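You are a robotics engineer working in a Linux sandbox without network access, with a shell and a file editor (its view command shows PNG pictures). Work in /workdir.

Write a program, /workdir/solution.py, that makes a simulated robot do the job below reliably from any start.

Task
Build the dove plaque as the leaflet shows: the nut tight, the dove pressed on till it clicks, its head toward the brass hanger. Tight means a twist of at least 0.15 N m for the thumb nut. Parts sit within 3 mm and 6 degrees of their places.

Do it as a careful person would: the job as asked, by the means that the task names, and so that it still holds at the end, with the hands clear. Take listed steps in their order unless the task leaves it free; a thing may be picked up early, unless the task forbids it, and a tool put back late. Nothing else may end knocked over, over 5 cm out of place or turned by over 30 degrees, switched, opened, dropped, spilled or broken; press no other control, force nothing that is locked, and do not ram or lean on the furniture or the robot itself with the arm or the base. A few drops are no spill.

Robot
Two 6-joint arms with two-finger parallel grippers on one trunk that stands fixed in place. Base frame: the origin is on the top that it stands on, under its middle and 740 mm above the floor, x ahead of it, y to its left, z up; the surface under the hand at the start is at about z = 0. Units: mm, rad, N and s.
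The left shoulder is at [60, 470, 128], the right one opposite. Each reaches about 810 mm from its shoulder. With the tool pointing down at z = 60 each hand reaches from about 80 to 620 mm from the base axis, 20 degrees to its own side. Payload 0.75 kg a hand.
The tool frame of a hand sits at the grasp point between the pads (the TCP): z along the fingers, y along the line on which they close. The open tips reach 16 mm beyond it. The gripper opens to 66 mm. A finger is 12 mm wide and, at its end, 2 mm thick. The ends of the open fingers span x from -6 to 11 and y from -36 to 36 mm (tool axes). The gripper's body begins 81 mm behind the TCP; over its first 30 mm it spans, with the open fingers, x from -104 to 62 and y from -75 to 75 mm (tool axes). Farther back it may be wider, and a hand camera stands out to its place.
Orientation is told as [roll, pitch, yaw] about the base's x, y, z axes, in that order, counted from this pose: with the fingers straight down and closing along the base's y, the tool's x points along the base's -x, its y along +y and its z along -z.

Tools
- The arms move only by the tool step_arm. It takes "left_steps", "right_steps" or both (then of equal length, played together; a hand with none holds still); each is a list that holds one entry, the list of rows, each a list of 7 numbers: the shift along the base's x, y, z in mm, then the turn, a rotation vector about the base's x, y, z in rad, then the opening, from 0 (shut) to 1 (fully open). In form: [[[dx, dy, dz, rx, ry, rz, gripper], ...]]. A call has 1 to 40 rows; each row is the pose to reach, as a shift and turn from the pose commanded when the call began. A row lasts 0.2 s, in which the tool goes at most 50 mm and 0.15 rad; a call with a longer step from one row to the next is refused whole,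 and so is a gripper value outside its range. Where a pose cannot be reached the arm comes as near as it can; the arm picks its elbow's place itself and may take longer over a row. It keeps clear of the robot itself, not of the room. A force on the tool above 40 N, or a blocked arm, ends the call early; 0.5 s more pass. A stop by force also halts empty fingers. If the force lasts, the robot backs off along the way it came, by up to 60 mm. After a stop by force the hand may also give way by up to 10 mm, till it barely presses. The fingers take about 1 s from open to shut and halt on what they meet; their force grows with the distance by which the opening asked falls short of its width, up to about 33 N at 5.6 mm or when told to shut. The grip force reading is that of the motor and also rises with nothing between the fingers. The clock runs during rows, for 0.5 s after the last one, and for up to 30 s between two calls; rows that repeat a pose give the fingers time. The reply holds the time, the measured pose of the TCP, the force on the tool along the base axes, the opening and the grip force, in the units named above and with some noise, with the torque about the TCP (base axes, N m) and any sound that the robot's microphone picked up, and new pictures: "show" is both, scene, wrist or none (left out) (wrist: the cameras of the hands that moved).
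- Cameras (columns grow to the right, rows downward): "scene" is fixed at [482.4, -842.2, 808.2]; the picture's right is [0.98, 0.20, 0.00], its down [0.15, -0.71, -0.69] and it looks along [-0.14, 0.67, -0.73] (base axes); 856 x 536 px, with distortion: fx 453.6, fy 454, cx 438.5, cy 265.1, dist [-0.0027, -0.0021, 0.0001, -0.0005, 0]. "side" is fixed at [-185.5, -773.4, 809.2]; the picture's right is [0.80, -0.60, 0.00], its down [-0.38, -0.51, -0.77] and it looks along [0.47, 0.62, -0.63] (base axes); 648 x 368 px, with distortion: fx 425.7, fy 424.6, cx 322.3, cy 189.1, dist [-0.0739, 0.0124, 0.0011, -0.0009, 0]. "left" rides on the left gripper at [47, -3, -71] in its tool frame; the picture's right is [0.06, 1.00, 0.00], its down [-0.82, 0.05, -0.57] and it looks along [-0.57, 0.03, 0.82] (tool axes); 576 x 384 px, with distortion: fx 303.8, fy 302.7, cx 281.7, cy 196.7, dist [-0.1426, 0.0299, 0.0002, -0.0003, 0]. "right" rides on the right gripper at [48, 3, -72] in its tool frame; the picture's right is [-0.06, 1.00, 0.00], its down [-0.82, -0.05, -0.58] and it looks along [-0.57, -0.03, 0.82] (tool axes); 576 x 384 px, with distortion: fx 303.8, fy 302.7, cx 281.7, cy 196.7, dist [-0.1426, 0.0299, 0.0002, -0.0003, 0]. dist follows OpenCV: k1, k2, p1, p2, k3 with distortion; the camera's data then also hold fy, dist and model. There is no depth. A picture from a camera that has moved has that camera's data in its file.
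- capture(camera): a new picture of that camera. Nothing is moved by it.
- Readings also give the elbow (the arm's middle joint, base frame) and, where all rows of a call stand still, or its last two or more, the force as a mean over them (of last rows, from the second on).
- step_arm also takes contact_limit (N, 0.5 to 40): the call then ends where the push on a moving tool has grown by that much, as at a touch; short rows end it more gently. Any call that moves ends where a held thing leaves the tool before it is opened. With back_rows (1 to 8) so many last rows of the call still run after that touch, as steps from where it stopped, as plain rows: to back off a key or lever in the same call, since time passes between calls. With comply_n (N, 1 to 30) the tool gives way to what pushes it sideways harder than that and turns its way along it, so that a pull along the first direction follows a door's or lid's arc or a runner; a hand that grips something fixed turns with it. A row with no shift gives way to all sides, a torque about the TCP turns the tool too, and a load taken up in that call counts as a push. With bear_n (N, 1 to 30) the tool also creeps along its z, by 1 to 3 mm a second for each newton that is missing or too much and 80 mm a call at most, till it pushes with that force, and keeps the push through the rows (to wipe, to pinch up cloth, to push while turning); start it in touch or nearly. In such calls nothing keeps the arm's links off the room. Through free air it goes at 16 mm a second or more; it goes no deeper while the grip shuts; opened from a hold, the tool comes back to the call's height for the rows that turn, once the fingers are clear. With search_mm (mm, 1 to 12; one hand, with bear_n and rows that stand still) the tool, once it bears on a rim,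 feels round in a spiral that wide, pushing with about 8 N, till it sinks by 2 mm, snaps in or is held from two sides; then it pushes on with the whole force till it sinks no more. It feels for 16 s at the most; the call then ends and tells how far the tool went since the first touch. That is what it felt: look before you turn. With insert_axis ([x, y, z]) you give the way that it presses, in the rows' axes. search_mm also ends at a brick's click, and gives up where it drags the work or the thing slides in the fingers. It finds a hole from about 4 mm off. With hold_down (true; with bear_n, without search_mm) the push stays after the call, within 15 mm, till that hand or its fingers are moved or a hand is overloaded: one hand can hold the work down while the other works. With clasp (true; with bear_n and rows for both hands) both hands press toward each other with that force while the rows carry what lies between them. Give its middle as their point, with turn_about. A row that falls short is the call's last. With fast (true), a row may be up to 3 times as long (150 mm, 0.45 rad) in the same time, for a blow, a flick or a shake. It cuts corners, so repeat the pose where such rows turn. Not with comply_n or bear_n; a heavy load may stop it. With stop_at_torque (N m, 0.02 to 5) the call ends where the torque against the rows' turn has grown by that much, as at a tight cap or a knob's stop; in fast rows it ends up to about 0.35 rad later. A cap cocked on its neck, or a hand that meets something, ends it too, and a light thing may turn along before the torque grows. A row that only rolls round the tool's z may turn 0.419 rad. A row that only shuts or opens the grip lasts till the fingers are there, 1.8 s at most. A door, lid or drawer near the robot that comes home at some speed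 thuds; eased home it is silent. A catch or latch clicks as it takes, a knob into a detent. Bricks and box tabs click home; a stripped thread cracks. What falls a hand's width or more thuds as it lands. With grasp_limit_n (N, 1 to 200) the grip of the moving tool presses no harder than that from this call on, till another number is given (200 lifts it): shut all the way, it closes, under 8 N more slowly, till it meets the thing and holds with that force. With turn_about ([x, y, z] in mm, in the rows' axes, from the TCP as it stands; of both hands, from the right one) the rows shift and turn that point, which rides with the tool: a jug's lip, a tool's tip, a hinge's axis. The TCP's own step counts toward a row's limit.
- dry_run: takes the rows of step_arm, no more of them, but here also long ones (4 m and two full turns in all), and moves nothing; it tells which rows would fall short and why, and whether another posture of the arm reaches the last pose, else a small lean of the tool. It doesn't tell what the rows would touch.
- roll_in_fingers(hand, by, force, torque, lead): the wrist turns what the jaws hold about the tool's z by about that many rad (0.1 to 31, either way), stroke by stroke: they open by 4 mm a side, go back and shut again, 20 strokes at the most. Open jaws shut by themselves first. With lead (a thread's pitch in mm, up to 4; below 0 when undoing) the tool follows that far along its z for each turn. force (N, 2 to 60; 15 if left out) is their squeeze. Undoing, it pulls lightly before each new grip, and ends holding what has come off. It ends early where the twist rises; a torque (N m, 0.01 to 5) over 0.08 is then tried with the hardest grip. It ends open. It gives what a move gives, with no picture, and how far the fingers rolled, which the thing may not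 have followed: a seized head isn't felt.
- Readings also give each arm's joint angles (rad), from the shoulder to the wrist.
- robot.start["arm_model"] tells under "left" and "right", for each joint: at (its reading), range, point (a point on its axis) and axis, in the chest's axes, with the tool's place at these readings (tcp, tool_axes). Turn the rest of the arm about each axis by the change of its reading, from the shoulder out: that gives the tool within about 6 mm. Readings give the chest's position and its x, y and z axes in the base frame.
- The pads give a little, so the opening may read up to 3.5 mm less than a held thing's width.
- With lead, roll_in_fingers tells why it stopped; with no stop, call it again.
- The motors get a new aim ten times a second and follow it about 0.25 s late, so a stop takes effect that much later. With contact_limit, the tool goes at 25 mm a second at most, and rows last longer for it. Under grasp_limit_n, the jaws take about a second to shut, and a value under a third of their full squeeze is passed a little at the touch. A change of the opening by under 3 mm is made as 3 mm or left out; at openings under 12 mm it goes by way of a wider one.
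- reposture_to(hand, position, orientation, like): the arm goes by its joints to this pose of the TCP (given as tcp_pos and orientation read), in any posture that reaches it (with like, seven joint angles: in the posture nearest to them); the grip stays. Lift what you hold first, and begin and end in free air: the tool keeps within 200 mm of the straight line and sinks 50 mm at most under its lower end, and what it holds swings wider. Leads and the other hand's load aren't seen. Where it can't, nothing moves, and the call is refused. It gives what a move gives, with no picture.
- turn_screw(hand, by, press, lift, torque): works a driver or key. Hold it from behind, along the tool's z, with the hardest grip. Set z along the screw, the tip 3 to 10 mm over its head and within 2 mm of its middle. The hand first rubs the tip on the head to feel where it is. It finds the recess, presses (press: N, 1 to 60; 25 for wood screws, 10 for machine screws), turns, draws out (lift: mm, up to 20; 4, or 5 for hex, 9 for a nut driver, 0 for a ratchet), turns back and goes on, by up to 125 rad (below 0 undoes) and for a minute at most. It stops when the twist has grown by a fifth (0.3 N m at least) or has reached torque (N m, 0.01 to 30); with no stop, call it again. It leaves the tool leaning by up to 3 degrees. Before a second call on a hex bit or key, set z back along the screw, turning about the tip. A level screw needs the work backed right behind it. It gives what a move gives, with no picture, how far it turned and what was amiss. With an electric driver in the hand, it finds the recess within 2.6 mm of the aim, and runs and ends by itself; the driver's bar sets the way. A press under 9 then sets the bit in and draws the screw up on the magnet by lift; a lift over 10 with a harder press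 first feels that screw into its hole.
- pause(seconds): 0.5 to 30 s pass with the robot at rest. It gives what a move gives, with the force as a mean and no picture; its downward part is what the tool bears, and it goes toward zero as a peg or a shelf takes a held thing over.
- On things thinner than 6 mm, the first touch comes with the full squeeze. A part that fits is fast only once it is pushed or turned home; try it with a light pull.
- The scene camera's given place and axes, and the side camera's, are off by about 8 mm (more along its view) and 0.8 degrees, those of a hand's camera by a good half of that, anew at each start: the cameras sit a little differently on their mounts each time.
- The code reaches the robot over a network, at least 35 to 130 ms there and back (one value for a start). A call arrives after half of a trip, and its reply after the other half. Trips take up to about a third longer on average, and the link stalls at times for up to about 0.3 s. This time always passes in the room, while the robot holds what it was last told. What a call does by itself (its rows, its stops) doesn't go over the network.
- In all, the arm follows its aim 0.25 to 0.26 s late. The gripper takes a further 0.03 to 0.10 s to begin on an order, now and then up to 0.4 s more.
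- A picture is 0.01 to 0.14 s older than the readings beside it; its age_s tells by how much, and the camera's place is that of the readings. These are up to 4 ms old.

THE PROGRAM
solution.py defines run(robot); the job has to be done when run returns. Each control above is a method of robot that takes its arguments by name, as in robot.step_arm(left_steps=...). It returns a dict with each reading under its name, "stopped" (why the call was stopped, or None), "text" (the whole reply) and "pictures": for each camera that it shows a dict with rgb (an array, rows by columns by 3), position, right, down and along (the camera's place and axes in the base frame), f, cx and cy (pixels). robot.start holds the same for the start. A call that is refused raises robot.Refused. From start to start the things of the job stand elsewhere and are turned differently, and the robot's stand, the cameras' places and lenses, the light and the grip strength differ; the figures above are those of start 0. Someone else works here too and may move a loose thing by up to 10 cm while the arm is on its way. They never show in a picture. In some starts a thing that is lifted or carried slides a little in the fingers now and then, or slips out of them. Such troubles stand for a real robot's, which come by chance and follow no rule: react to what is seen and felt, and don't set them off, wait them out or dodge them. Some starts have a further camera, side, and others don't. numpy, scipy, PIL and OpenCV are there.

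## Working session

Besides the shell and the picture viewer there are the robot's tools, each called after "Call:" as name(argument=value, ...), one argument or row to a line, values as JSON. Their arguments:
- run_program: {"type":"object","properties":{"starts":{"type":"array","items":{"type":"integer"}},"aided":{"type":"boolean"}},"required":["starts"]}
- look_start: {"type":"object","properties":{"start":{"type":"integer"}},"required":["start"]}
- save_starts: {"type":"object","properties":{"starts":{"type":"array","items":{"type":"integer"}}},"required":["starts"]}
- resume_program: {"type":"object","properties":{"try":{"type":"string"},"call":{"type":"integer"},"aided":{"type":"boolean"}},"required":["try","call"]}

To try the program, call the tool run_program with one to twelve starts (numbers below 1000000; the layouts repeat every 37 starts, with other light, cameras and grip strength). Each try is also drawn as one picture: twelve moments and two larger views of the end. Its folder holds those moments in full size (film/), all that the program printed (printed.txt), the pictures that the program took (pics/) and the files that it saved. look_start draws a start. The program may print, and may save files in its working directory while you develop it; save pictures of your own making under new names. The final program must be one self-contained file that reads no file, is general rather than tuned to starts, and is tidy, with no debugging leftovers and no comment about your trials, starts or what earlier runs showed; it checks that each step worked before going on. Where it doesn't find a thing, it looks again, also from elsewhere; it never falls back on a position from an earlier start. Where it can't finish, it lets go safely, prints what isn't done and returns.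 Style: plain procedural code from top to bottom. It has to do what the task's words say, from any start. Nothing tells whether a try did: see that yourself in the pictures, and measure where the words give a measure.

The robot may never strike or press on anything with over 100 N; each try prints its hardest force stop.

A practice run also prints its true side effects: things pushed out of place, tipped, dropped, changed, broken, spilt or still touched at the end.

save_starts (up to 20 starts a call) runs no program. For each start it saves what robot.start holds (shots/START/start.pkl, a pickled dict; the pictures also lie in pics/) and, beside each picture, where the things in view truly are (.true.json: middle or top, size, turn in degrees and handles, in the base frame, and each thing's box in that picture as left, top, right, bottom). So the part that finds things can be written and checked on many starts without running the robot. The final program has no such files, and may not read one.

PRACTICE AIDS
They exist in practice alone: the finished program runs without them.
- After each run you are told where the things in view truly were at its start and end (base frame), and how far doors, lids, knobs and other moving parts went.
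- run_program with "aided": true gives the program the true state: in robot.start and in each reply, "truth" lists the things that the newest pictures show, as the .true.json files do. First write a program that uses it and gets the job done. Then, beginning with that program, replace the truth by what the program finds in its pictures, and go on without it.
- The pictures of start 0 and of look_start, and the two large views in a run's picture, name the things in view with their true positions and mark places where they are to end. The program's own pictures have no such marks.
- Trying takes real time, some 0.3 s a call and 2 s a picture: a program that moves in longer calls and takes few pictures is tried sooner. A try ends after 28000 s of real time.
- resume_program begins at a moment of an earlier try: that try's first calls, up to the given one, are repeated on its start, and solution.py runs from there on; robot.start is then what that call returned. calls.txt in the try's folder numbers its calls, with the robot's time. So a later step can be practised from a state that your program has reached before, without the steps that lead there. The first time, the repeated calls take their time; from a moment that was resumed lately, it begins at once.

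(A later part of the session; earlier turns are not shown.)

View /workdir/tmp/a.png

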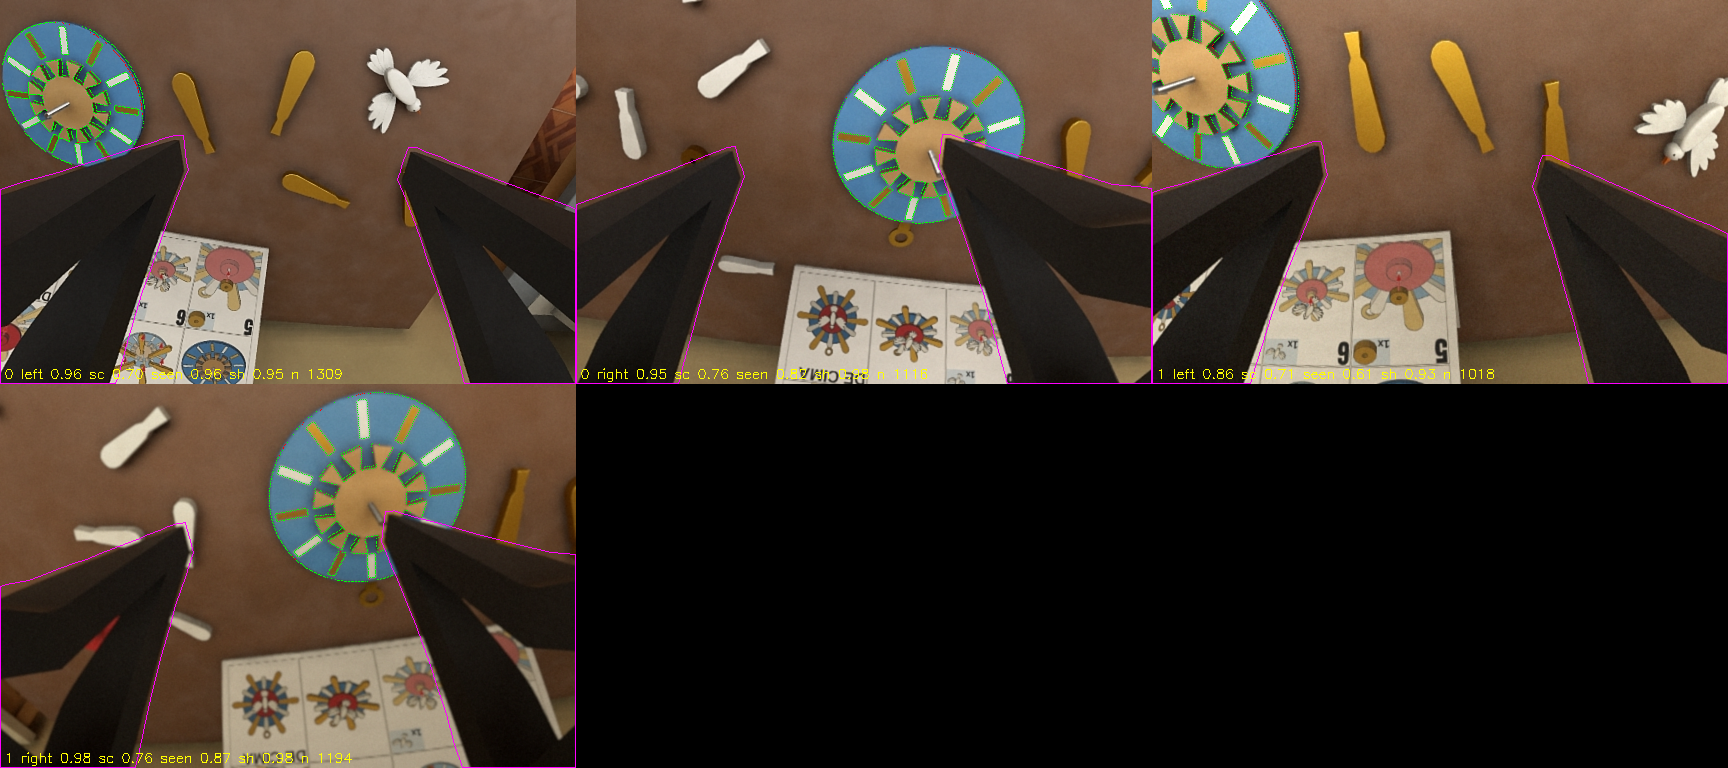

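```bash
cd /workdir && ls && ls src tmp runs && cat src/10_head.py src/20_kin.py
```

```text
pics
runs
shots
solution.py
src
start0
tmp
runs:
003_start0
004_start27
005_start11
005_start27
005_start33

src:
10_head.py
20_kin.py
30_models.py
40_vision.py

tmp:
a.png
arm0.py
c1.py
d1.py
d2.py
devlib.py
f1.pkl
f1.py
h1.py
h2.py
head.py
kin.py
lay.py
m_left1.png
m_right1.png
m_scene1.png
m_scene2.png
m_side1.png
ml.py
mont.py
mp.py
p1.pkl
p1.py
p2.pkl
p2.py
p3.py
plot.py
t1.py
vis0.py
"""Builds the dove plaque: long rays, short rays, clamp disc, thumb nut, dove.

The arms' readings are some millimetres and degrees off, while the dovetails have half a
millimetre of play. So every part is measured with the hand cameras, by fitting a model of
its edges, and each move is reckoned from what the camera of the moving hand sees.
Units are mm, rad and N. A pose is a 4 x 4 matrix.
"""
from types import SimpleNamespace as Record

import cv2
import numpy as np
from scipy.ndimage import gaussian_filter1d
from scipy.optimize import least_squares
from scipy.spatial.transform import Rotation

HANDS = ("left", "right")
inv = np.linalg.inv
norm = np.linalg.norm


class Unfinished(Exception):
    """The job cannot be taken any further."""


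# ---------------------------------------------------------------- poses

def pose(position=(0, 0, 0), turn=(0, 0, 0)):
    """The pose with this position and this rotation vector."""
    result = np.eye(4)
    result[:3, :3] = cv2.Rodrigues(np.array(turn, float))[0]
    result[:3, 3] = position
    return result


def flat(x, y, yaw, z=0.0):
    return pose((x, y, z), (0, 0, yaw))


def six(frame):
    """A pose as its position and rotation vector in one array."""
    return np.r_[frame[:3, 3], Rotation.from_matrix(frame[:3, :3]).as_rotvec()]


def from_six(values):
    return pose(values[:3], values[3:6])


def carry(frame, points):
    return np.asarray(points, float) @ frame[:3, :3].T + frame[:3, 3]


def yaw_of(frame):
    return np.arctan2(frame[1, 0], frame[0, 0])


def tilt_of(frame):
    return np.arccos(np.clip(abs(frame[2, 2]), 0, 1))


def levelled(frame, z=0.0):
    return flat(frame[0, 3], frame[1, 3], yaw_of(frame), z)


def shifted(frame, shift):
    return pose(shift) @ frame


def wrap(angle):
    return (angle + np.pi) % (2 * np.pi) - np.pi


def apart(first, second):
    """The level distance between two poses."""
    return norm(first[:2, 3] - second[:2, 3])


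# ---------------------------------------------------------------- the arms' geometry

SHOULDER = {"left": np.array([60.0, 470.0, 128.0]), "right": np.array([60.0, -470.0, 128.0])}
UPPER_ARM = np.array([59.55, 0.0, 300.0])
FOREARM = 300.0
HAND_LENGTH = 199.75
DOWN = np.diag([-1.0, 1.0, -1.0, 1.0])
FLANGE = np.array([[0.0, 0.0, 1.0], [0.0, 1.0, 0.0], [-1.0, 0.0, 0.0]])
JOINT_LOW = np.array([-3.0, -1.75, 0.33, -1.5, 0.15, -3.0])
JOINT_HIGH = np.array([3.0, 1.17, 3.05, 1.5, 2.15, 3.0])


def about(axis, angle):
    result = np.eye(3)
    first, second = (axis + 1) % 3, (axis + 2) % 3
    result[first, first] = result[second, second] = np.cos(angle)
    result[second, first] = np.sin(angle)
    result[first, second] = -result[second, first]
    return result


def tool_pose(hand, joints):
    upper = about(2, joints[0]) @ about(1, joints[1])
    fore = upper @ about(1, joints[2] - np.pi / 2)
    result = np.eye(4)
    result[:3, :3] = fore @ about(0, joints[3]) @ about(1, joints[4]) @ about(0, joints[5]) @ FLANGE
    result[:3, 3] = SHOULDER[hand] + upper @ UPPER_ARM + fore[:, 0] * FOREARM + result[:3, 2] * HAND_LENGTH
    return result


def joint_angles(hand, tool):
    """The elbow-up joint angles for a tool pose; beyond reach, those of the stretched arm."""
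    wrist = tool[:3, 3] - tool[:3, 2] * HAND_LENGTH - SHOULDER[hand]
    upper, crank = norm(UPPER_ARM), np.arctan2(UPPER_ARM[0], UPPER_ARM[2])
    bend = np.arccos(np.clip((wrist @ wrist - upper ** 2 - FOREARM ** 2) / (2 * upper * FOREARM), -1, 1))
    waist = np.arctan2(wrist[1], wrist[0])
    lean = np.arctan2(np.hypot(wrist[0], wrist[1]), wrist[2])
    lean -= np.arctan2(FOREARM * np.sin(bend), upper + FOREARM * np.cos(bend))
    rest = (about(2, waist) @ about(1, lean + bend - np.pi / 2)).T @ tool[:3, :3] @ FLANGE.T
    return np.array([waist, lean - crank, bend + crank, np.arctan2(rest[1, 0], -rest[2, 0]),
                     np.arccos(np.clip(rest[0, 0], -1, 1)), np.arctan2(rest[0, 1], rest[0, 2])])


def read_joints(reply, hand):
    """The joint angles of a reply, taken from its tool pose, which is told more finely."""
    tool = np.eye(4)
    tool[:3, :3] = Rotation.from_euler("xyz", reply[hand + "_orientation"]).as_matrix() @ DOWN[:3, :3]
    tool[:3, 3] = reply[hand + "_tcp_pos"]
    return joint_angles(hand, tool)
```

```bash
cd /workdir && cat src/30_models.py src/40_vision.py
```

```text
# ---------------------------------------------------------------- the parts' shapes
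# A model is a list of prisms. Its origin lies on its underside: on the axis of the plate, the
# disc and the nut, under the dove's socket, and at the dovetail's end of a ray. Its x points to
# the plate's hanger, to the dove's head and to a ray's round end.

TABLE, BLUE, WOOD, WHITE, GOLD, RED, STEEL, FINGER = range(8)
TOP_COLOUR = np.array([(130, 95, 75), (80, 140, 200), (220, 170, 110), (235, 230, 220),
                       (200, 140, 30), (205, 60, 60), (150, 150, 150), (30, 28, 26)], float)
WALL_COLOUR = TOP_COLOUR * np.array([1, 0.6, 0.45, 0.7, 0.7, 0.6, 1, 1])[:, None]

PLATE_RADIUS, PLATE_TOP, TEETH_TOP, BOLT_TOP = 95.0, 8.0, 15.5, 61.0
SLOT_END, SLOT_MOUTH = 33.9, 53.9
RAY_HEIGHT, DISC_HEIGHT, NUT_HEIGHT = 12.0, 18.0, 11.0
SLOT_ANGLE = np.pi / 6


def prism(outline, bottom, top, tone, sharp=True):
    """An upright prism over an anticlockwise outline, with points sampled along that outline.

    Only the edges of a sharp prism are fitted; the others merely hide what lies behind them.
    """
    outline = np.asarray(outline, float)
    corners, points, ways = [], [], []
    for start, end in zip(outline, np.roll(outline, -1, axis=0)):
        length = norm(end - start)
        pieces, samples = int(length / 12) + 1, int(length / 1.8) + 1
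        corners += [start + (end - start) * i / pieces for i in range(pieces)]
        points += [start + (end - start) * (i + 0.7) / (samples + 0.4) for i in range(samples)]
        ways += [(end - start) / length] * samples
    return Record(corners=np.array(corners), points=np.array(points), ways=np.array(ways),
                  bottom=bottom, top=top, tone=tone, sharp=sharp)


def ellipse(length, width, sides=48, x=0.0, first=0.0):
    angles = first + np.arange(sides) * 2 * np.pi / sides
    return np.c_[x + length * np.cos(angles), width * np.sin(angles)]


def mirrored(half):
    """The whole outline of a shape whose left half is given from its front to its back."""
    return list(half) + [(x, -y) for x, y in reversed(half) if y > 0]


def turned(outline, angle):
    return np.asarray(outline, float) @ about(2, angle)[:2, :2].T


def ray_model(length, shoulder, widest, tone):
    tip = [(length - widest + widest * np.cos(a), widest * np.sin(a)) for a in np.radians([0, 30, 60, 90])]
    return [prism(mirrored(tip + [(26, shoulder), (20, 4.5), (0, 6.5)]), 0, RAY_HEIGHT, tone)]


def plate_model():
    slot = [(SLOT_MOUTH, -5.05), (SLOT_END, -7.0), (SLOT_END, 7.0), (SLOT_MOUTH, 5.05)]
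    stripe = [(59.3, -4.15), (90.7, -4.15), (90.7, 4.15), (59.3, 4.15)]
    model = [prism(ellipse(PLATE_RADIUS, PLATE_RADIUS, 72), 0, PLATE_TOP - 0.1, BLUE)]
    model += [prism(turned(stripe, k * SLOT_ANGLE), PLATE_TOP, PLATE_TOP, GOLD if k % 2 else WHITE)
              for k in range(12)]
    model.append(prism(np.vstack([turned(slot, k * SLOT_ANGLE) for k in range(12)]), PLATE_TOP, TEETH_TOP, WOOD))
    model.append(prism(ellipse(3, 3, 12), TEETH_TOP, BOLT_TOP, STEEL, sharp=False))
    return model


DOVE_FEATHERS = [(9.6, 0), (9.6, 11.2), (19.4, 19.1), (29.9, 31.3), (36.5, 41.2), (39.3, 47.6), (39.0, 51.0),
                 (34.7, 50.5), (24.7, 42.3), (26.7, 54.0), (25.1, 56.8), (21.5, 54.9), (14.5, 45.1),
                 (13.1, 51.6), (10.8, 53.8), (8.0, 52.0), (4.0, 42.0), (0.4, 45.0), (-1.9, 44.1), (-3.6, 35.0),
                 (-6.4, 34.9), (-8.5, 32.1), (-7.2, 23.2), (-4.5, 17.2), (0.3, 11.5), (0.3, 5.0), (-22.0, 5.0),
                 (-28.0, 9.4), (-34.3, 12.5), (-41.0, 14.2), (-45.7, 14.2), (-47.8, 11.0), (-46.5, 7.9),
                 (-51.0, 6.7), (-52.9, 3.8), (-48.6, 0)]

MODELS = {
    "plate": plate_model(),
    "long ray": ray_model(107.0, 7.5, 13.5, GOLD),
    "short ray": ray_model(75.0, 7.0, 10.5, WHITE),
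    "disc": [prism(ellipse(54, 54, 64), 0, 4, RED), prism(ellipse(19, 19, 36), 4, DISC_HEIGHT, RED)],
    "nut": [prism(ellipse(13.8, 13.8, 24), 0, NUT_HEIGHT, GOLD)],
    "dove": [prism(mirrored(DOVE_FEATHERS), 0, 5.5, WHITE),
             prism(ellipse(8.5, 8.5, 16, x=31), 6, 14, WHITE, sharp=False),
             prism(ellipse(27, 11.3, 24), 0, 17, WHITE, sharp=False)],
}


# ---------------------------------------------------------------- pictures

# A finger's outline as the hand camera sees it, in tool axes with y counted from the pad's face:
# its near edge, the corners of its tip and its far edge.
FINGER_EDGES = np.array([[(14.36, 14.9, -14.0), (8.3, 2.05, 16.0)], [(8.3, 0.25, 16.2), (-1.3, 0.0, 15.75)],
                         [(-1.3, 0.0, 15.75), (-15.7, 3.96, -24.0)]])
FINGER_COVER = np.array([(30, 70, -42), (23, 30, -38), (19, 19, -28), (15.2, 14.9, -14), (12.2, 8.5, 1), (9.3, 2, 17),
                         (9.3, -0.6, 17), (-1.8, -0.8, 17), (-8.5, 1.2, -4), (-15.7, 3.2, -24), (-24, 4, -50),
                         (-24, 3, -80), (0, 70, -80), (25, 70, -60)])


def project(picture, points):
    """The pixels of points given in the camera's axes."""
    k1, k2, p1, p2, k3 = picture["dist"]
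    depth = np.maximum(points[..., 2], 5.0)
    x, y = np.clip(points[..., 0] / depth, -3, 3), np.clip(points[..., 1] / depth, -3, 3)
    r2 = x * x + y * y
    gain = 1 + r2 * (k1 + r2 * (k2 + r2 * k3))
    return np.stack([picture["f"] * (x * gain + 2 * p1 * x * y + p2 * (r2 + 2 * x * x)) + picture["cx"],
                     picture["fy"] * (y * gain + p1 * (r2 + 2 * y * y) + 2 * p2 * x * y) + picture["cy"]], -1)


def sample(image, pixels, outside=0, smooth=True):
    """The image's values at a table of pixels."""
    pixels = pixels.astype(np.float32)
    return cv2.remap(image, pixels[..., 0], pixels[..., 1], cv2.INTER_LINEAR if smooth else cv2.INTER_NEAREST,
                     borderValue=(outside,) * 4)


def fill(image, pixels, value):
    cv2.fillPoly(image, [np.round(pixels * 16).astype(np.int32)], value, shift=4)


def camera_axes(picture):
    """The camera's pose as a picture tells it."""
    left, _, right = np.linalg.svd(np.array([picture["right"], picture["down"], picture["along"]]).T)
    result = pose(picture["position"])
    result[:3, :3] = left @ right
    return result


def finger_mask(picture, mount, gap):
    mask = np.zeros(picture["rgb"].shape[:2], np.uint8)
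    outline = np.vstack([np.linspace(a, b, 4, endpoint=False)
                         for a, b in zip(FINGER_COVER, np.roll(FINGER_COVER, -1, axis=0))])
    for side in (1, -1):
        fill(mask, project(picture, carry(inv(mount), (outline + (0, gap / 2, 0)) * (1, side, 1))), 1)
    return mask > 0


def ramp(values, zero, one):
    return np.clip((values - zero) / (one - zero), 0, 1)


def colour_maps(shot):
    """For each tone, how much each pixel looks like it (0 to 1); under FINGER, what is hidden."""
    if shot.maps is None:
        red, green, blue = np.log(cv2.GaussianBlur(shot.rgb, (0, 0), 0.7) + 6).transpose(2, 0, 1)
        warmth, purple = (red - blue) / 2, red + blue - 2 * green
        table = (abs(warmth - 0.33) < 0.17) & (abs(purple - 0.02) < 0.13) & (red > 4.0) & ~shot.fingers
        small = cv2.resize(np.dstack([warmth * table, purple * table, green * table, table]).astype(np.float32),
                           None, fx=0.125, fy=0.125, interpolation=cv2.INTER_AREA)
        small = cv2.GaussianBlur(small, (0, 0), 4) + 0.02 * cv2.GaussianBlur(small, (0, 0), 16)
        small += 1e-3 * np.array([0.3, 0.02, 4.55, 1], np.float32)
        near = cv2.resize(small[..., :3] / small[..., 3:], shot.fingers.shape[::-1])
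        cooler, purple, brighter = near[..., 0] - warmth, purple - near[..., 1], green - near[..., 2]
        lit = ramp(red, 3.4, 3.8)
        shot.maps = {
            BLUE: ramp(warmth, -0.05, -0.2) * ramp(blue, 3.6, 4.0),
            WHITE: ramp(cooler, 0.06, 0.14) * ramp(brighter, 0.15, 0.35) * ramp(warmth, -0.15, -0.05),
            GOLD: ramp(purple, -0.14, -0.3) * lit * ramp(warmth, -0.1, 0.0),
            RED: ramp(purple, 0.25, 0.5) * lit,
            FINGER: np.maximum(shot.fingers, ramp(np.maximum(red, blue) - near[..., 2], -0.3, -0.55)
                               * ramp(warmth, 0.25, 0.15)).astype(np.float32),
        }
    return shot.maps


# ---------------------------------------------------------------- fitting models to edges

def render(shot, scene):
    """Paints a scene, a list of (model, pose in the camera's axes), as labels.

    Prism number n shows as 2n + 2 on its walls and 2n + 3 on its top; 0 is the table, 1 a finger.
    """
    labels = np.zeros(shot.fingers.shape, np.uint8)
    prisms = [(part, frame) for model, frame in scene for part in model]
    up = shot.camera[2, :3]
    layers = {}
    for number, (part, frame) in enumerate(prisms):
        height = up @ (frame[:3, 3] - scene[0][1][:3, 3]) + part.top
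        layers.setdefault(round(height * 20), []).append(number)
    for height in sorted(layers):
        tops = []
        for number in layers[height]:
            part, frame = prisms[number]
            low, high = (project(shot.picture, carry(frame, np.insert(part.corners, 2, z, axis=1)))
                         for z in (part.bottom, part.top))
            tops.append((high, 2 * number + 3))
            if part.top > part.bottom:
                walls = np.stack([low, np.roll(low, -1, axis=0), np.roll(high, -1, axis=0), high], axis=1)
                for wall in np.round(walls * 16).astype(np.int32):
                    cv2.fillConvexPoly(labels, wall, 2 * number + 2, shift=4)
        for outline, label in tops:
            fill(labels, outline, label)
    labels[shot.fingers] = 1
    tones = np.array([TABLE, FINGER] + [part.tone for part, _ in prisms for _ in range(2)])
    colours = np.where((np.arange(len(tones)) % 2 == 1)[:, None], TOP_COLOUR[tones], WALL_COLOUR[tones])
    return labels, tones, colours


def edge_pixels(picture, frame, points, ways):
    """The pixels of edge points and the normals there that point out of the shape."""
    pixels = project(picture, carry(frame, points))
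    along = project(picture, carry(frame, points + 0.1 * ways)) - pixels
    along /= np.maximum(norm(along, axis=1), 1e-9)[:, None]
    return pixels, np.c_[-along[:, 1], along[:, 0]]


def visible_edges(shot, scene, index):
    """The edge points of one thing of a scene that should show, with the change of colour there."""
    labels, tones, colours = render(shot, scene)
    model, frame = scene[index]
    first = sum(len(other) for other, _ in scene[:index])
    found = []
    for number, part in enumerate(model, first):
        for z, label in ((part.top, 2 * number + 3), (part.bottom, 2 * number + 2)):
            if not part.sharp or (label % 2 == 0 and part.top == part.bottom):
                continue
            points, ways = np.insert(part.points, 2, z, axis=1), np.insert(part.ways, 2, 0, axis=1)
            pixels, normals = edge_pixels(shot.picture, frame, points, ways)
            around = sample(labels, pixels[:, None] + normals[:, None] * np.array([-2.6, -1.5, 1.5, 2.8])[:, None],
                            outside=1, smooth=False)
            inner, outer = around[:, 1], around[:, 2]
            use = (inner == label) & (around[:, 0] // 2 == number + 1) & (outer != label) & (outer == around[:, 3])
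            use &= (outer != 1) & (tones[outer] != STEEL) & (outer != 2 * number + 3)
            if part.tone == GOLD:
                use &= tones[outer] != GOLD
            change = colours[outer] - colours[inner]
            change /= np.maximum(norm(change, axis=1), 1e-9)[:, None]
            change[(tones[outer] == GOLD) | (part.tone == GOLD)] = 0
            found.append((points[use], ways[use], change[use]))
    return [np.concatenate(column) for column in zip(*found)]


def find_edges(image, pixels, normals, change, reach):
    """Looks along each normal for the edge whose colour changes as expected; gives its offset and strength."""
    steps = np.arange(-reach - 2, reach + 2.01, 0.5)
    profiles = sample(image, pixels[:, None] + normals[:, None] * steps[:, None])
    slopes = 2 * gaussian_filter1d(profiles, 1.4, axis=1, order=1)[:, 3:-3]
    steps = steps[3:-3]
    size = norm(slopes, axis=2) + 1e-6
    agreement = np.where(change.any(axis=1)[:, None], np.einsum("nsc,nc->ns", slopes, change) / size, 1)
    strength = size * ramp(agreement, -0.1, 0.4)
    peaks = (strength[:, 1:-1] >= strength[:, :-2]) & (strength[:, 1:-1] > strength[:, 2:])
    merit = peaks * np.sqrt(strength[:, 1:-1]) * np.exp(-0.5 * (steps[1:-1] / (reach + 1)) ** 2)
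    best, rows = merit.argmax(axis=1) + 1, np.arange(len(pixels))
    before, peak, after = (strength[rows, best + k] for k in (-1, 0, 1))
    offset = steps[best] + 0.25 * (before - after) / np.minimum(before - 2 * peak + after, -1e-6)
    return offset, peak * (merit.max(axis=1) > 0)


def fit_edges(shot, edges, frame, prior, spread, reach, image=None):
    """Moves a pose, held toward a prior, till the edge points lie on the picture's edges.

    Gives the pose, the share of the points that have found their edge, and the information matrix.
    """
    points, ways, change = edges
    pixels, normals = edge_pixels(shot.picture, frame, points, ways)
    offset, strength = find_edges(shot.rgb if image is None else image, pixels, normals, change, reach)
    goals, weight = pixels + normals * offset[:, None], ramp(strength, 3, 9)
    stiffness = np.diag(1 / np.asarray(spread, float) ** 2)
    nudges = np.diag([0.01] * 3 + [0.0001] * 3)

    def misses(trial):
        return ((project(shot.picture, carry(trial, points)) - goals) * normals).sum(axis=1)

    miss = misses(frame)
    slopes = np.array([(misses(frame @ from_six(nudge)) - miss) / nudge.max() for nudge in nudges]).T
    for scale in np.geomspace(0.6 * reach, 0.2 * reach + 0.1, 6):
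        trust = weight / (1 + (miss / scale) ** 2) ** 2
        information = slopes.T @ (slopes * trust[:, None]) / 1.0
        pull = slopes.T @ (trust * miss) / 1.0 + stiffness @ six(inv(prior) @ frame)
        frame = frame @ from_six(-np.linalg.solve(information + stiffness, pull))
        miss = misses(frame)
    return frame, np.mean((weight > 0.3) & (abs(miss) < 0.9)), information


def fit_thing(shot, scene, index, spread, reaches=(6, 4, 2.5, 1.5), prior=None, riders=()):
    """Fits one thing of a scene; the things numbered in riders move with it."""
    scene = list(scene)
    model, frame = scene[index]
    prior = frame if prior is None else prior
    fit = Record(frame=frame, share=0.0, count=0, information=np.zeros((6, 6)))
    for reach in reaches:
        edges = visible_edges(shot, scene, index)
        if len(edges[0]) < 12:
            return Record(frame=fit.frame, share=0.0, count=0, information=np.zeros((6, 6)))
        before = fit.frame
        fit.frame, fit.share, fit.information = fit_edges(shot, edges, before, prior, spread, reach)
        fit.count = int(fit.share * len(edges[0]))
        for number in (index, *riders):
            scene[number] = (scene[number][0], fit.frame @ inv(before) @ scene[number][1])
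    return fit


def find_mount(shot, nominal):
    """Where the camera sits on its hand, told by where it sees the open fingers."""
    points, ways = [], []
    for side in (1, -1):
        for (start, end), count in zip((FINGER_EDGES + (0, shot.gap / 2, 0)) * (1, side, 1), (20, 8, 20)):
            points.append(start + np.linspace(0.1, 0.9, count)[:, None] * (end - start))
            ways.append(np.tile(side * (end - start) / norm(end - start), (count, 1)))
    points, ways = np.vstack(points), np.vstack(ways)
    frame = inv(nominal)
    normals = edge_pixels(shot.picture, frame, points, ways)[1]
    light = cv2.GaussianBlur(np.log(shot.rgb.max(axis=2) + 15), (0, 0), 2)
    shifts = np.mgrid[-10:10.1:1, -10:10.1:1, -18:18.1:2].reshape(3, -1).T
    pixels = project(shot.picture, carry(frame, points)[None] + shifts[:, None])
    rise = sample(light, pixels + normals) - sample(light, pixels - normals)
    fitted = shifted(frame, shifts[np.clip(rise, -0.1, 0.1).mean(axis=1).argmax()])
    edges = points, ways, np.full((len(points), 3), 3 ** -0.5)
    for reach in (5, 3, 1.5):
        fitted, share, _ = fit_edges(shot, edges, fitted, frame, [8] * 3 + [0.004] * 3, reach, 20 * np.sqrt(shot.rgb))
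    return inv(fitted), share


# ---------------------------------------------------------------- searching from above

def overhead(shot, image, centre, half, step, z, outside=0):
    """An image of a shot redrawn as seen from straight above the plane at height z; rows run along y."""
    line = np.arange(-half, half + 1) * step
    x, y = np.meshgrid(centre[0] + line, centre[1] + line)
    points = carry(inv(shot.camera), np.dstack([x, y, np.full_like(x, z)]))
    pixels = project(shot.picture, points)
    pixels[points[..., 2] < 20] = -10
    return sample(image, pixels, outside)


def template(scene, tones, yaw, half, step, rim):
    """A scene from above: above 0 where these tones show, below 0 in a rim round them, each summing to 1."""
    image = np.zeros((2 * half + 1,) * 2, np.uint8)
    for part, frame in sorted(((part, frame) for model, frame in scene for part in model),
                              key=lambda entry: entry[0].top + entry[1][2, 3]):
        outline = carry(flat(0, 0, yaw) @ frame, np.insert(part.corners, 2, 0, axis=1))[:, :2]
        fill(image, outline / step + half, int(part.tone in tones))
    distance = cv2.distanceTransform(1 - image, cv2.DIST_L2, 3) * step
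    around = (distance > rim[0]) & (distance <= rim[1])
    return (image / image.sum()).astype(np.float32), (around / around.sum()).astype(np.float32)


def search(shot, scene, tones, z, centre, radius, yaws, step, rim=(0, 12), hidden=None):
    """Matches a scene's plan with the picture round a place; gives the best places as (score, seen, pose)."""
    maps = colour_maps(shot)
    size = max(norm(carry(frame, np.insert(part.corners, 2, 0, axis=1))[:, :2], axis=1).max()
               for model, frame in scene for part in model if part.tone in tones)
    half, reach = int((size + rim[1]) / step) + 1, int(radius / step) + 1
    cover = maps[FINGER] if hidden is None else np.maximum(maps[FINGER], hidden)
    seen = 1 - overhead(shot, cover, centre, half + reach, step, z, outside=1)
    match = overhead(shot, np.max([maps[tone] for tone in tones], axis=0), centre, half + reach, step, z) * seen
    best = np.full((2 * reach + 1,) * 2, -1, np.float32)
    best_yaw, best_seen = np.zeros_like(best), np.zeros_like(best)
    for yaw in yaws:
        inside, around = template(scene, tones, yaw, half, step, rim)
        shown, rim_shown = (cv2.matchTemplate(seen, mask, cv2.TM_CCORR) for mask in (inside, around))
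        score = (cv2.matchTemplate(match, inside, cv2.TM_CCORR) / (0.92 * shown + 0.08)
                 - cv2.matchTemplate(match, around, cv2.TM_CCORR) / (0.92 * rim_shown + 0.08))
        better = score > best
        best[better], best_yaw[better], best_seen[better] = score[better], yaw, shown[better]
    window = np.ones((2 * int(10 / step) + 1,) * 2, np.uint8)
    rows, columns = np.nonzero((best >= cv2.dilate(best, window)) & (best > 0.3))
    places = [(best[r, c], best_seen[r, c],
               flat(centre[0] + (c - reach) * step, centre[1] + (r - reach) * step, best_yaw[r, c]))
              for r, c in zip(rows, columns)]
    return sorted(places, key=lambda place: -place[0])
```

```bash
cd /workdir && cat tmp/devlib.py tmp/head.py tmp/arm0.py tmp/t1.py tmp/mp.py tmp/ml.py
```

```text
import glob,pickle,time,sys
exec(''.join(open(f).read() for f in sorted(glob.glob('/workdir/src/*.py'))))
sys.path.insert(0,'/workdir/tmp')
from plot import plot,grid
np.set_printoptions(precision=2,suppress=True,linewidth=200)
NOM=pickle.load(open('/workdir/tmp/f1.pkl','rb'))[1]
def mkshot(pic,reply,h,mount=None):
    q=read_joints(reply,h);mount=NOM[h] if mount is None else mount
    s=Record(picture=pic,rgb=pic['rgb'].astype(np.float32),hand=h,joints=q,gap=reply[h+'_finger_gap'],maps=None)
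    s.camera=tool_pose(h,q)@mount;s.fingers=finger_mask(pic,mount,s.gap);return s
def draw(shot,scene,idx,sc=1.0,crop=None,txt=''):
    im=cv2.resize(shot.picture['rgb'][...,::-1],None,fx=sc,fy=sc,interpolation=cv2.INTER_CUBIC).copy()
    c=cv2.findContours(shot.fingers.astype(np.uint8),cv2.RETR_LIST,cv2.CHAIN_APPROX_NONE)[0]
    cv2.polylines(im,[(x*sc).astype(np.int32) for x in c],False,(255,0,255))
    for i in idx:
        P,W,C=visible_edges(shot,scene,i)
        if not len(P): continue
        uv,n=edge_pixels(shot.picture,scene[i][1],P,W);o,st=find_edges(shot.rgb,uv,n,C,1.5)
        for p,a,b in zip(uv,o,st): cv2.circle(im,tuple(np.round((p+.5)*sc-.5).astype(int).tolist()),1 if sc>1.2 else 0,(0,255,0) if abs(a)<.9 and b>4.8 else (0,0,255),-1)
    if crop: im=im[int(crop[1]*sc):int(crop[3]*sc),int(crop[0]*sc):int(crop[2]*sc)].copy()
    cv2.putText(im,txt,(4,im.shape[0]-6),0,0.45,(0,255,255));return im
def true_pose(t):
    x,y,z=t['centre'];a=np.radians(t['yaw']);n=t['name']
    if n=='back plate': return flat(x,y,a+np.pi/2)@pose((-22,0,0))
    if n=='long ray': return flat(x,y,a)@pose((-53.5,0,0))
    if n=='short ray': return flat(x,y,a)@pose((-37.5,0,0))
    if n=='wooden dove': return flat(x,y,a+np.pi/2)@pose((2.3,0,0))
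    return flat(x,y,a)
KIND={'back plate':'plate','long ray':'long ray','short ray':'short ray','clamp disc':'disc','thumb nut':'nut','wooden dove':'dove'}
import numpy as np, cv2, pickle, time
from scipy.spatial.transform import Rotation as Rot
np.set_printoptions(precision=2,suppress=True,linewidth=200)
R0=np.diag([-1.,1,-1])
def ori2R(o): return Rot.from_euler('xyz',o).as_matrix()@R0
def Rz(a): return Rot.from_rotvec([0,0,a]).as_matrix()
def Ry(a): return Rot.from_rotvec([0,a,0]).as_matrix()
class G: pass
S=G()
def init(robot):
    S.robot=robot; S.last=robot.start; S.log=[]
    S.g={'left':1.0,'right':1.0}
def pose(h): return np.array(S.last[h+'_tcp_pos'],float),ori2R(S.last[h+'_orientation'])
def rows(h,rw,show='none',**kw):
    r=S.robot.step_arm(**{h+'_steps':[[[float(v) for v in x] for x in rw]]},show=show,**kw)
    S.last=r; S.g[h]=rw[-1][6]
    return r
def move(h,p=None,R=None,g=None,step=40,hold=0,quiet=False,**kw):
    p0,Rc=pose(h)
    d=np.zeros(3) if p is None else np.array(p,float)-p0
    rv=np.zeros(3) if R is None else Rot.from_matrix(R@Rc.T).as_rotvec()
    g=S.g[h] if g is None else g
    n=max(1,int(np.ceil(max(np.linalg.norm(d)/step,np.linalg.norm(rv)/0.13))))
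    r=rows(h,[[*(d*min(i,n)/n),*(rv*min(i,n)/n),g] for i in range(1,n+1+hold)],**kw)
    pp,RR=pose(h)
    if not quiet: print(h,'to',np.round(p0+d,1),'err',np.round(pp-p0-d,1),np.round(np.degrees(Rot.from_matrix(RR@Rc.T@Rot.from_rotvec(-rv).as_matrix()).as_rotvec()),2),'F',r[h+'_contact_force'],'gap',r[h+'_finger_gap'],r['stopped'],'t',r['clock'])
    return r
def snap(h,tag):
    r=S.robot.capture(camera=h)
    S.log.append((tag,h,r,dict((k,v) for k,v in S.last.items() if k!='pictures')))
    return r
def dump(): pickle.dump(S.log,open('log.pkl','wb'))
def truth(name): 
    return [t for t in S.last['truth'] if t['name']==name]
def look(h,target,dist,yaw,pitch,tag,side=0):
    R=Rz(yaw)@Ry(pitch)@R0
    v=R@np.array([-0.36,0,0.933])
    cam=np.array(target,float)-v*dist
    p=cam-R@np.array([47,side,-71.5])
    move(h,p,R,hold=1); move(h,p,R,hold=1,quiet=True)
    return snap(h,tag)
SH={'left':np.array([60.,470,128]),'right':np.array([60.,-470,128])}
TOOL0=np.array([[0,0,1.],[0,1,0],[-1,0,0]])
def rx(a): c,s=np.cos(a),np.sin(a); return np.array([[1,0,0],[0,c,-s],[0,s,c]])
def ry(a): c,s=np.cos(a),np.sin(a); return np.array([[c,0,s],[0,1,0],[-s,0,c]])
def rz(a): c,s=np.cos(a),np.sin(a); return np.array([[c,-s,0],[s,c,0],[0,0,1]])
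def fk(h,q):
    A=rz(q[0])@ry(q[1]);B=A@ry(q[2]-np.pi/2);R=B@rx(q[3])@ry(q[4])@rx(q[5])@TOOL0
    return SH[h]+A@[59.55,0,300]+B@[300.,0,0]+R[:,2]*199.75,R
def ik(h,p,R):
    w=p-R[:,2]*199.75-SH[h];q1=np.arctan2(w[1],w[0]);r=np.hypot(w[0],w[1]);d=np.hypot(r,w[2])
    a=np.hypot(59.55,300);b=300.;off=np.arctan2(59.55,300)
    c=(d*d-a*a-b*b)/(2*a*b)
    if abs(c)>1: return None
    e=np.arccos(c);q2=np.arctan2(r,w[2])-np.arctan2(b*np.sin(e),a+b*np.cos(e))-off;q3=e+off
    M=(rz(q1)@ry(q2+q3-np.pi/2)).T@R@TOOL0.T
    return np.array([q1,q2,q3,np.arctan2(M[1,0],-M[2,0]),np.arccos(np.clip(M[0,0],-1,1)),np.arctan2(M[0,1],M[0,2])])
def jac(h,q):
    p,R=fk(h,q);J=np.zeros((6,6))
    for j in range(6):
        d=np.zeros(6);d[j]=1e-6;p2,R2=fk(h,q+d);J[:,j]=np.r_[p2-p,Rot.from_matrix(R2@R.T).as_rotvec()]*1e6
    return J
exec(open('tmp/devlib.py').read())
import json
ims=[];out=[]
for s in range(37):
    l=pickle.load(open(f'shots/{s}/start.pkl','rb'));T=json.load(open(f'shots/{s}/pics/000_scene.true.json'))['things']
    for h in HANDS:
        sh=mkshot(l['pictures'][h],l,h);t0=time.time();M,share=find_mount(sh,NOM[h]);t1=time.time()
        sh=mkshot(l['pictures'][h],l,h,M);Tp=true_pose(T[0]);txt=f'{s} {h} {share:.2f}'
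        pl=search(sh,[(MODELS['plate'],np.eye(4))],[BLUE],8,Tp[:2,3],50,yaw_of(Tp)+np.radians([-6,-3,0,3,6]),2)
        t2=time.time()
        if pl and pl[0][1]>0.35:
            f=fit_thing(sh,[(MODELS['plate'],inv(sh.camera)@pl[0][2])],0,[30]*3+[.1]*3,(7,7,5,3,1.5))
            E=sh.camera@f.frame;txt+=f' sc {pl[0][0]:.2f} seen {pl[0][1]:.2f} sh {f.share:.2f} n {f.count}'
            out.append((s,h[0],round(f.share,2),f.count))
            if f.share<0.75 or s<2: ims.append(draw(sh,[(MODELS['plate'],f.frame)],[0],1,txt=txt))
        if share<0.85: print(txt)
print(out,t1-t0,t2-t1,time.time()-t2)
grid(ims[:9],3)
import cv2,sys,numpy as np,glob
def mp(files,out,cols=2,sc=1.5,rot=False,labels=True):
    ims=[]
    for f in files:
        im=cv2.imread(f)
        if rot: im=im[::-1,::-1].copy()
        im=cv2.resize(im,None,fx=sc,fy=sc,interpolation=cv2.INTER_CUBIC if sc>1 else cv2.INTER_AREA)
        if labels: cv2.putText(im,f.split('/')[-1][:-4],(5,16),0,0.5,(0,255,255),1)
        ims.append(im)
    H=max(i.shape[0] for i in ims);W=max(i.shape[1] for i in ims)
    ims=[cv2.copyMakeBorder(i,0,H-i.shape[0],0,W-i.shape[1],0) for i in ims]
    while len(ims)%cols: ims.append(ims[0]*0)
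    cv2.imwrite(out,np.vstack([np.hstack(ims[i:i+cols]) for i in range(0,len(ims),cols)]))
if __name__=='__main__':
    out,cols,sc,rot=sys.argv[1],int(sys.argv[2]),float(sys.argv[3]),int(sys.argv[4])
    mp(sys.argv[5:],out,cols,sc,rot)
import cv2,sys,numpy as np,pickle
def ml(run,idx,out,cols=3,sc=1.0,crop=None):
    L=pickle.load(open(run+'/log.pkl','rb'))
    ims=[]
    for i in idx:
        tag,h,r,l=L[i]
        im=r['pictures'][h]['rgb'][::-1,::-1,::-1].copy()
        if crop: im=im[crop[1]:crop[3],crop[0]:crop[2]]
        im=cv2.resize(im,None,fx=sc,fy=sc,interpolation=cv2.INTER_CUBIC if sc>1 else cv2.INTER_AREA)
        cv2.putText(im,f'{i} {tag} {h}',(5,16),0,0.5,(0,255,255),1); ims.append(im)
    while len(ims)%cols: ims.append(ims[0]*0)
    cv2.imwrite(out,np.vstack([np.hstack(ims[i:i+cols]) for i in range(0,len(ims),cols)]))
if __name__=='__main__':
    ml(sys.argv[1],eval(sys.argv[2]),'tmp/a.png',int(sys.argv[3]),float(sys.argv[4]),eval(sys.argv[5]) if len(sys.argv)>5 else None)
```

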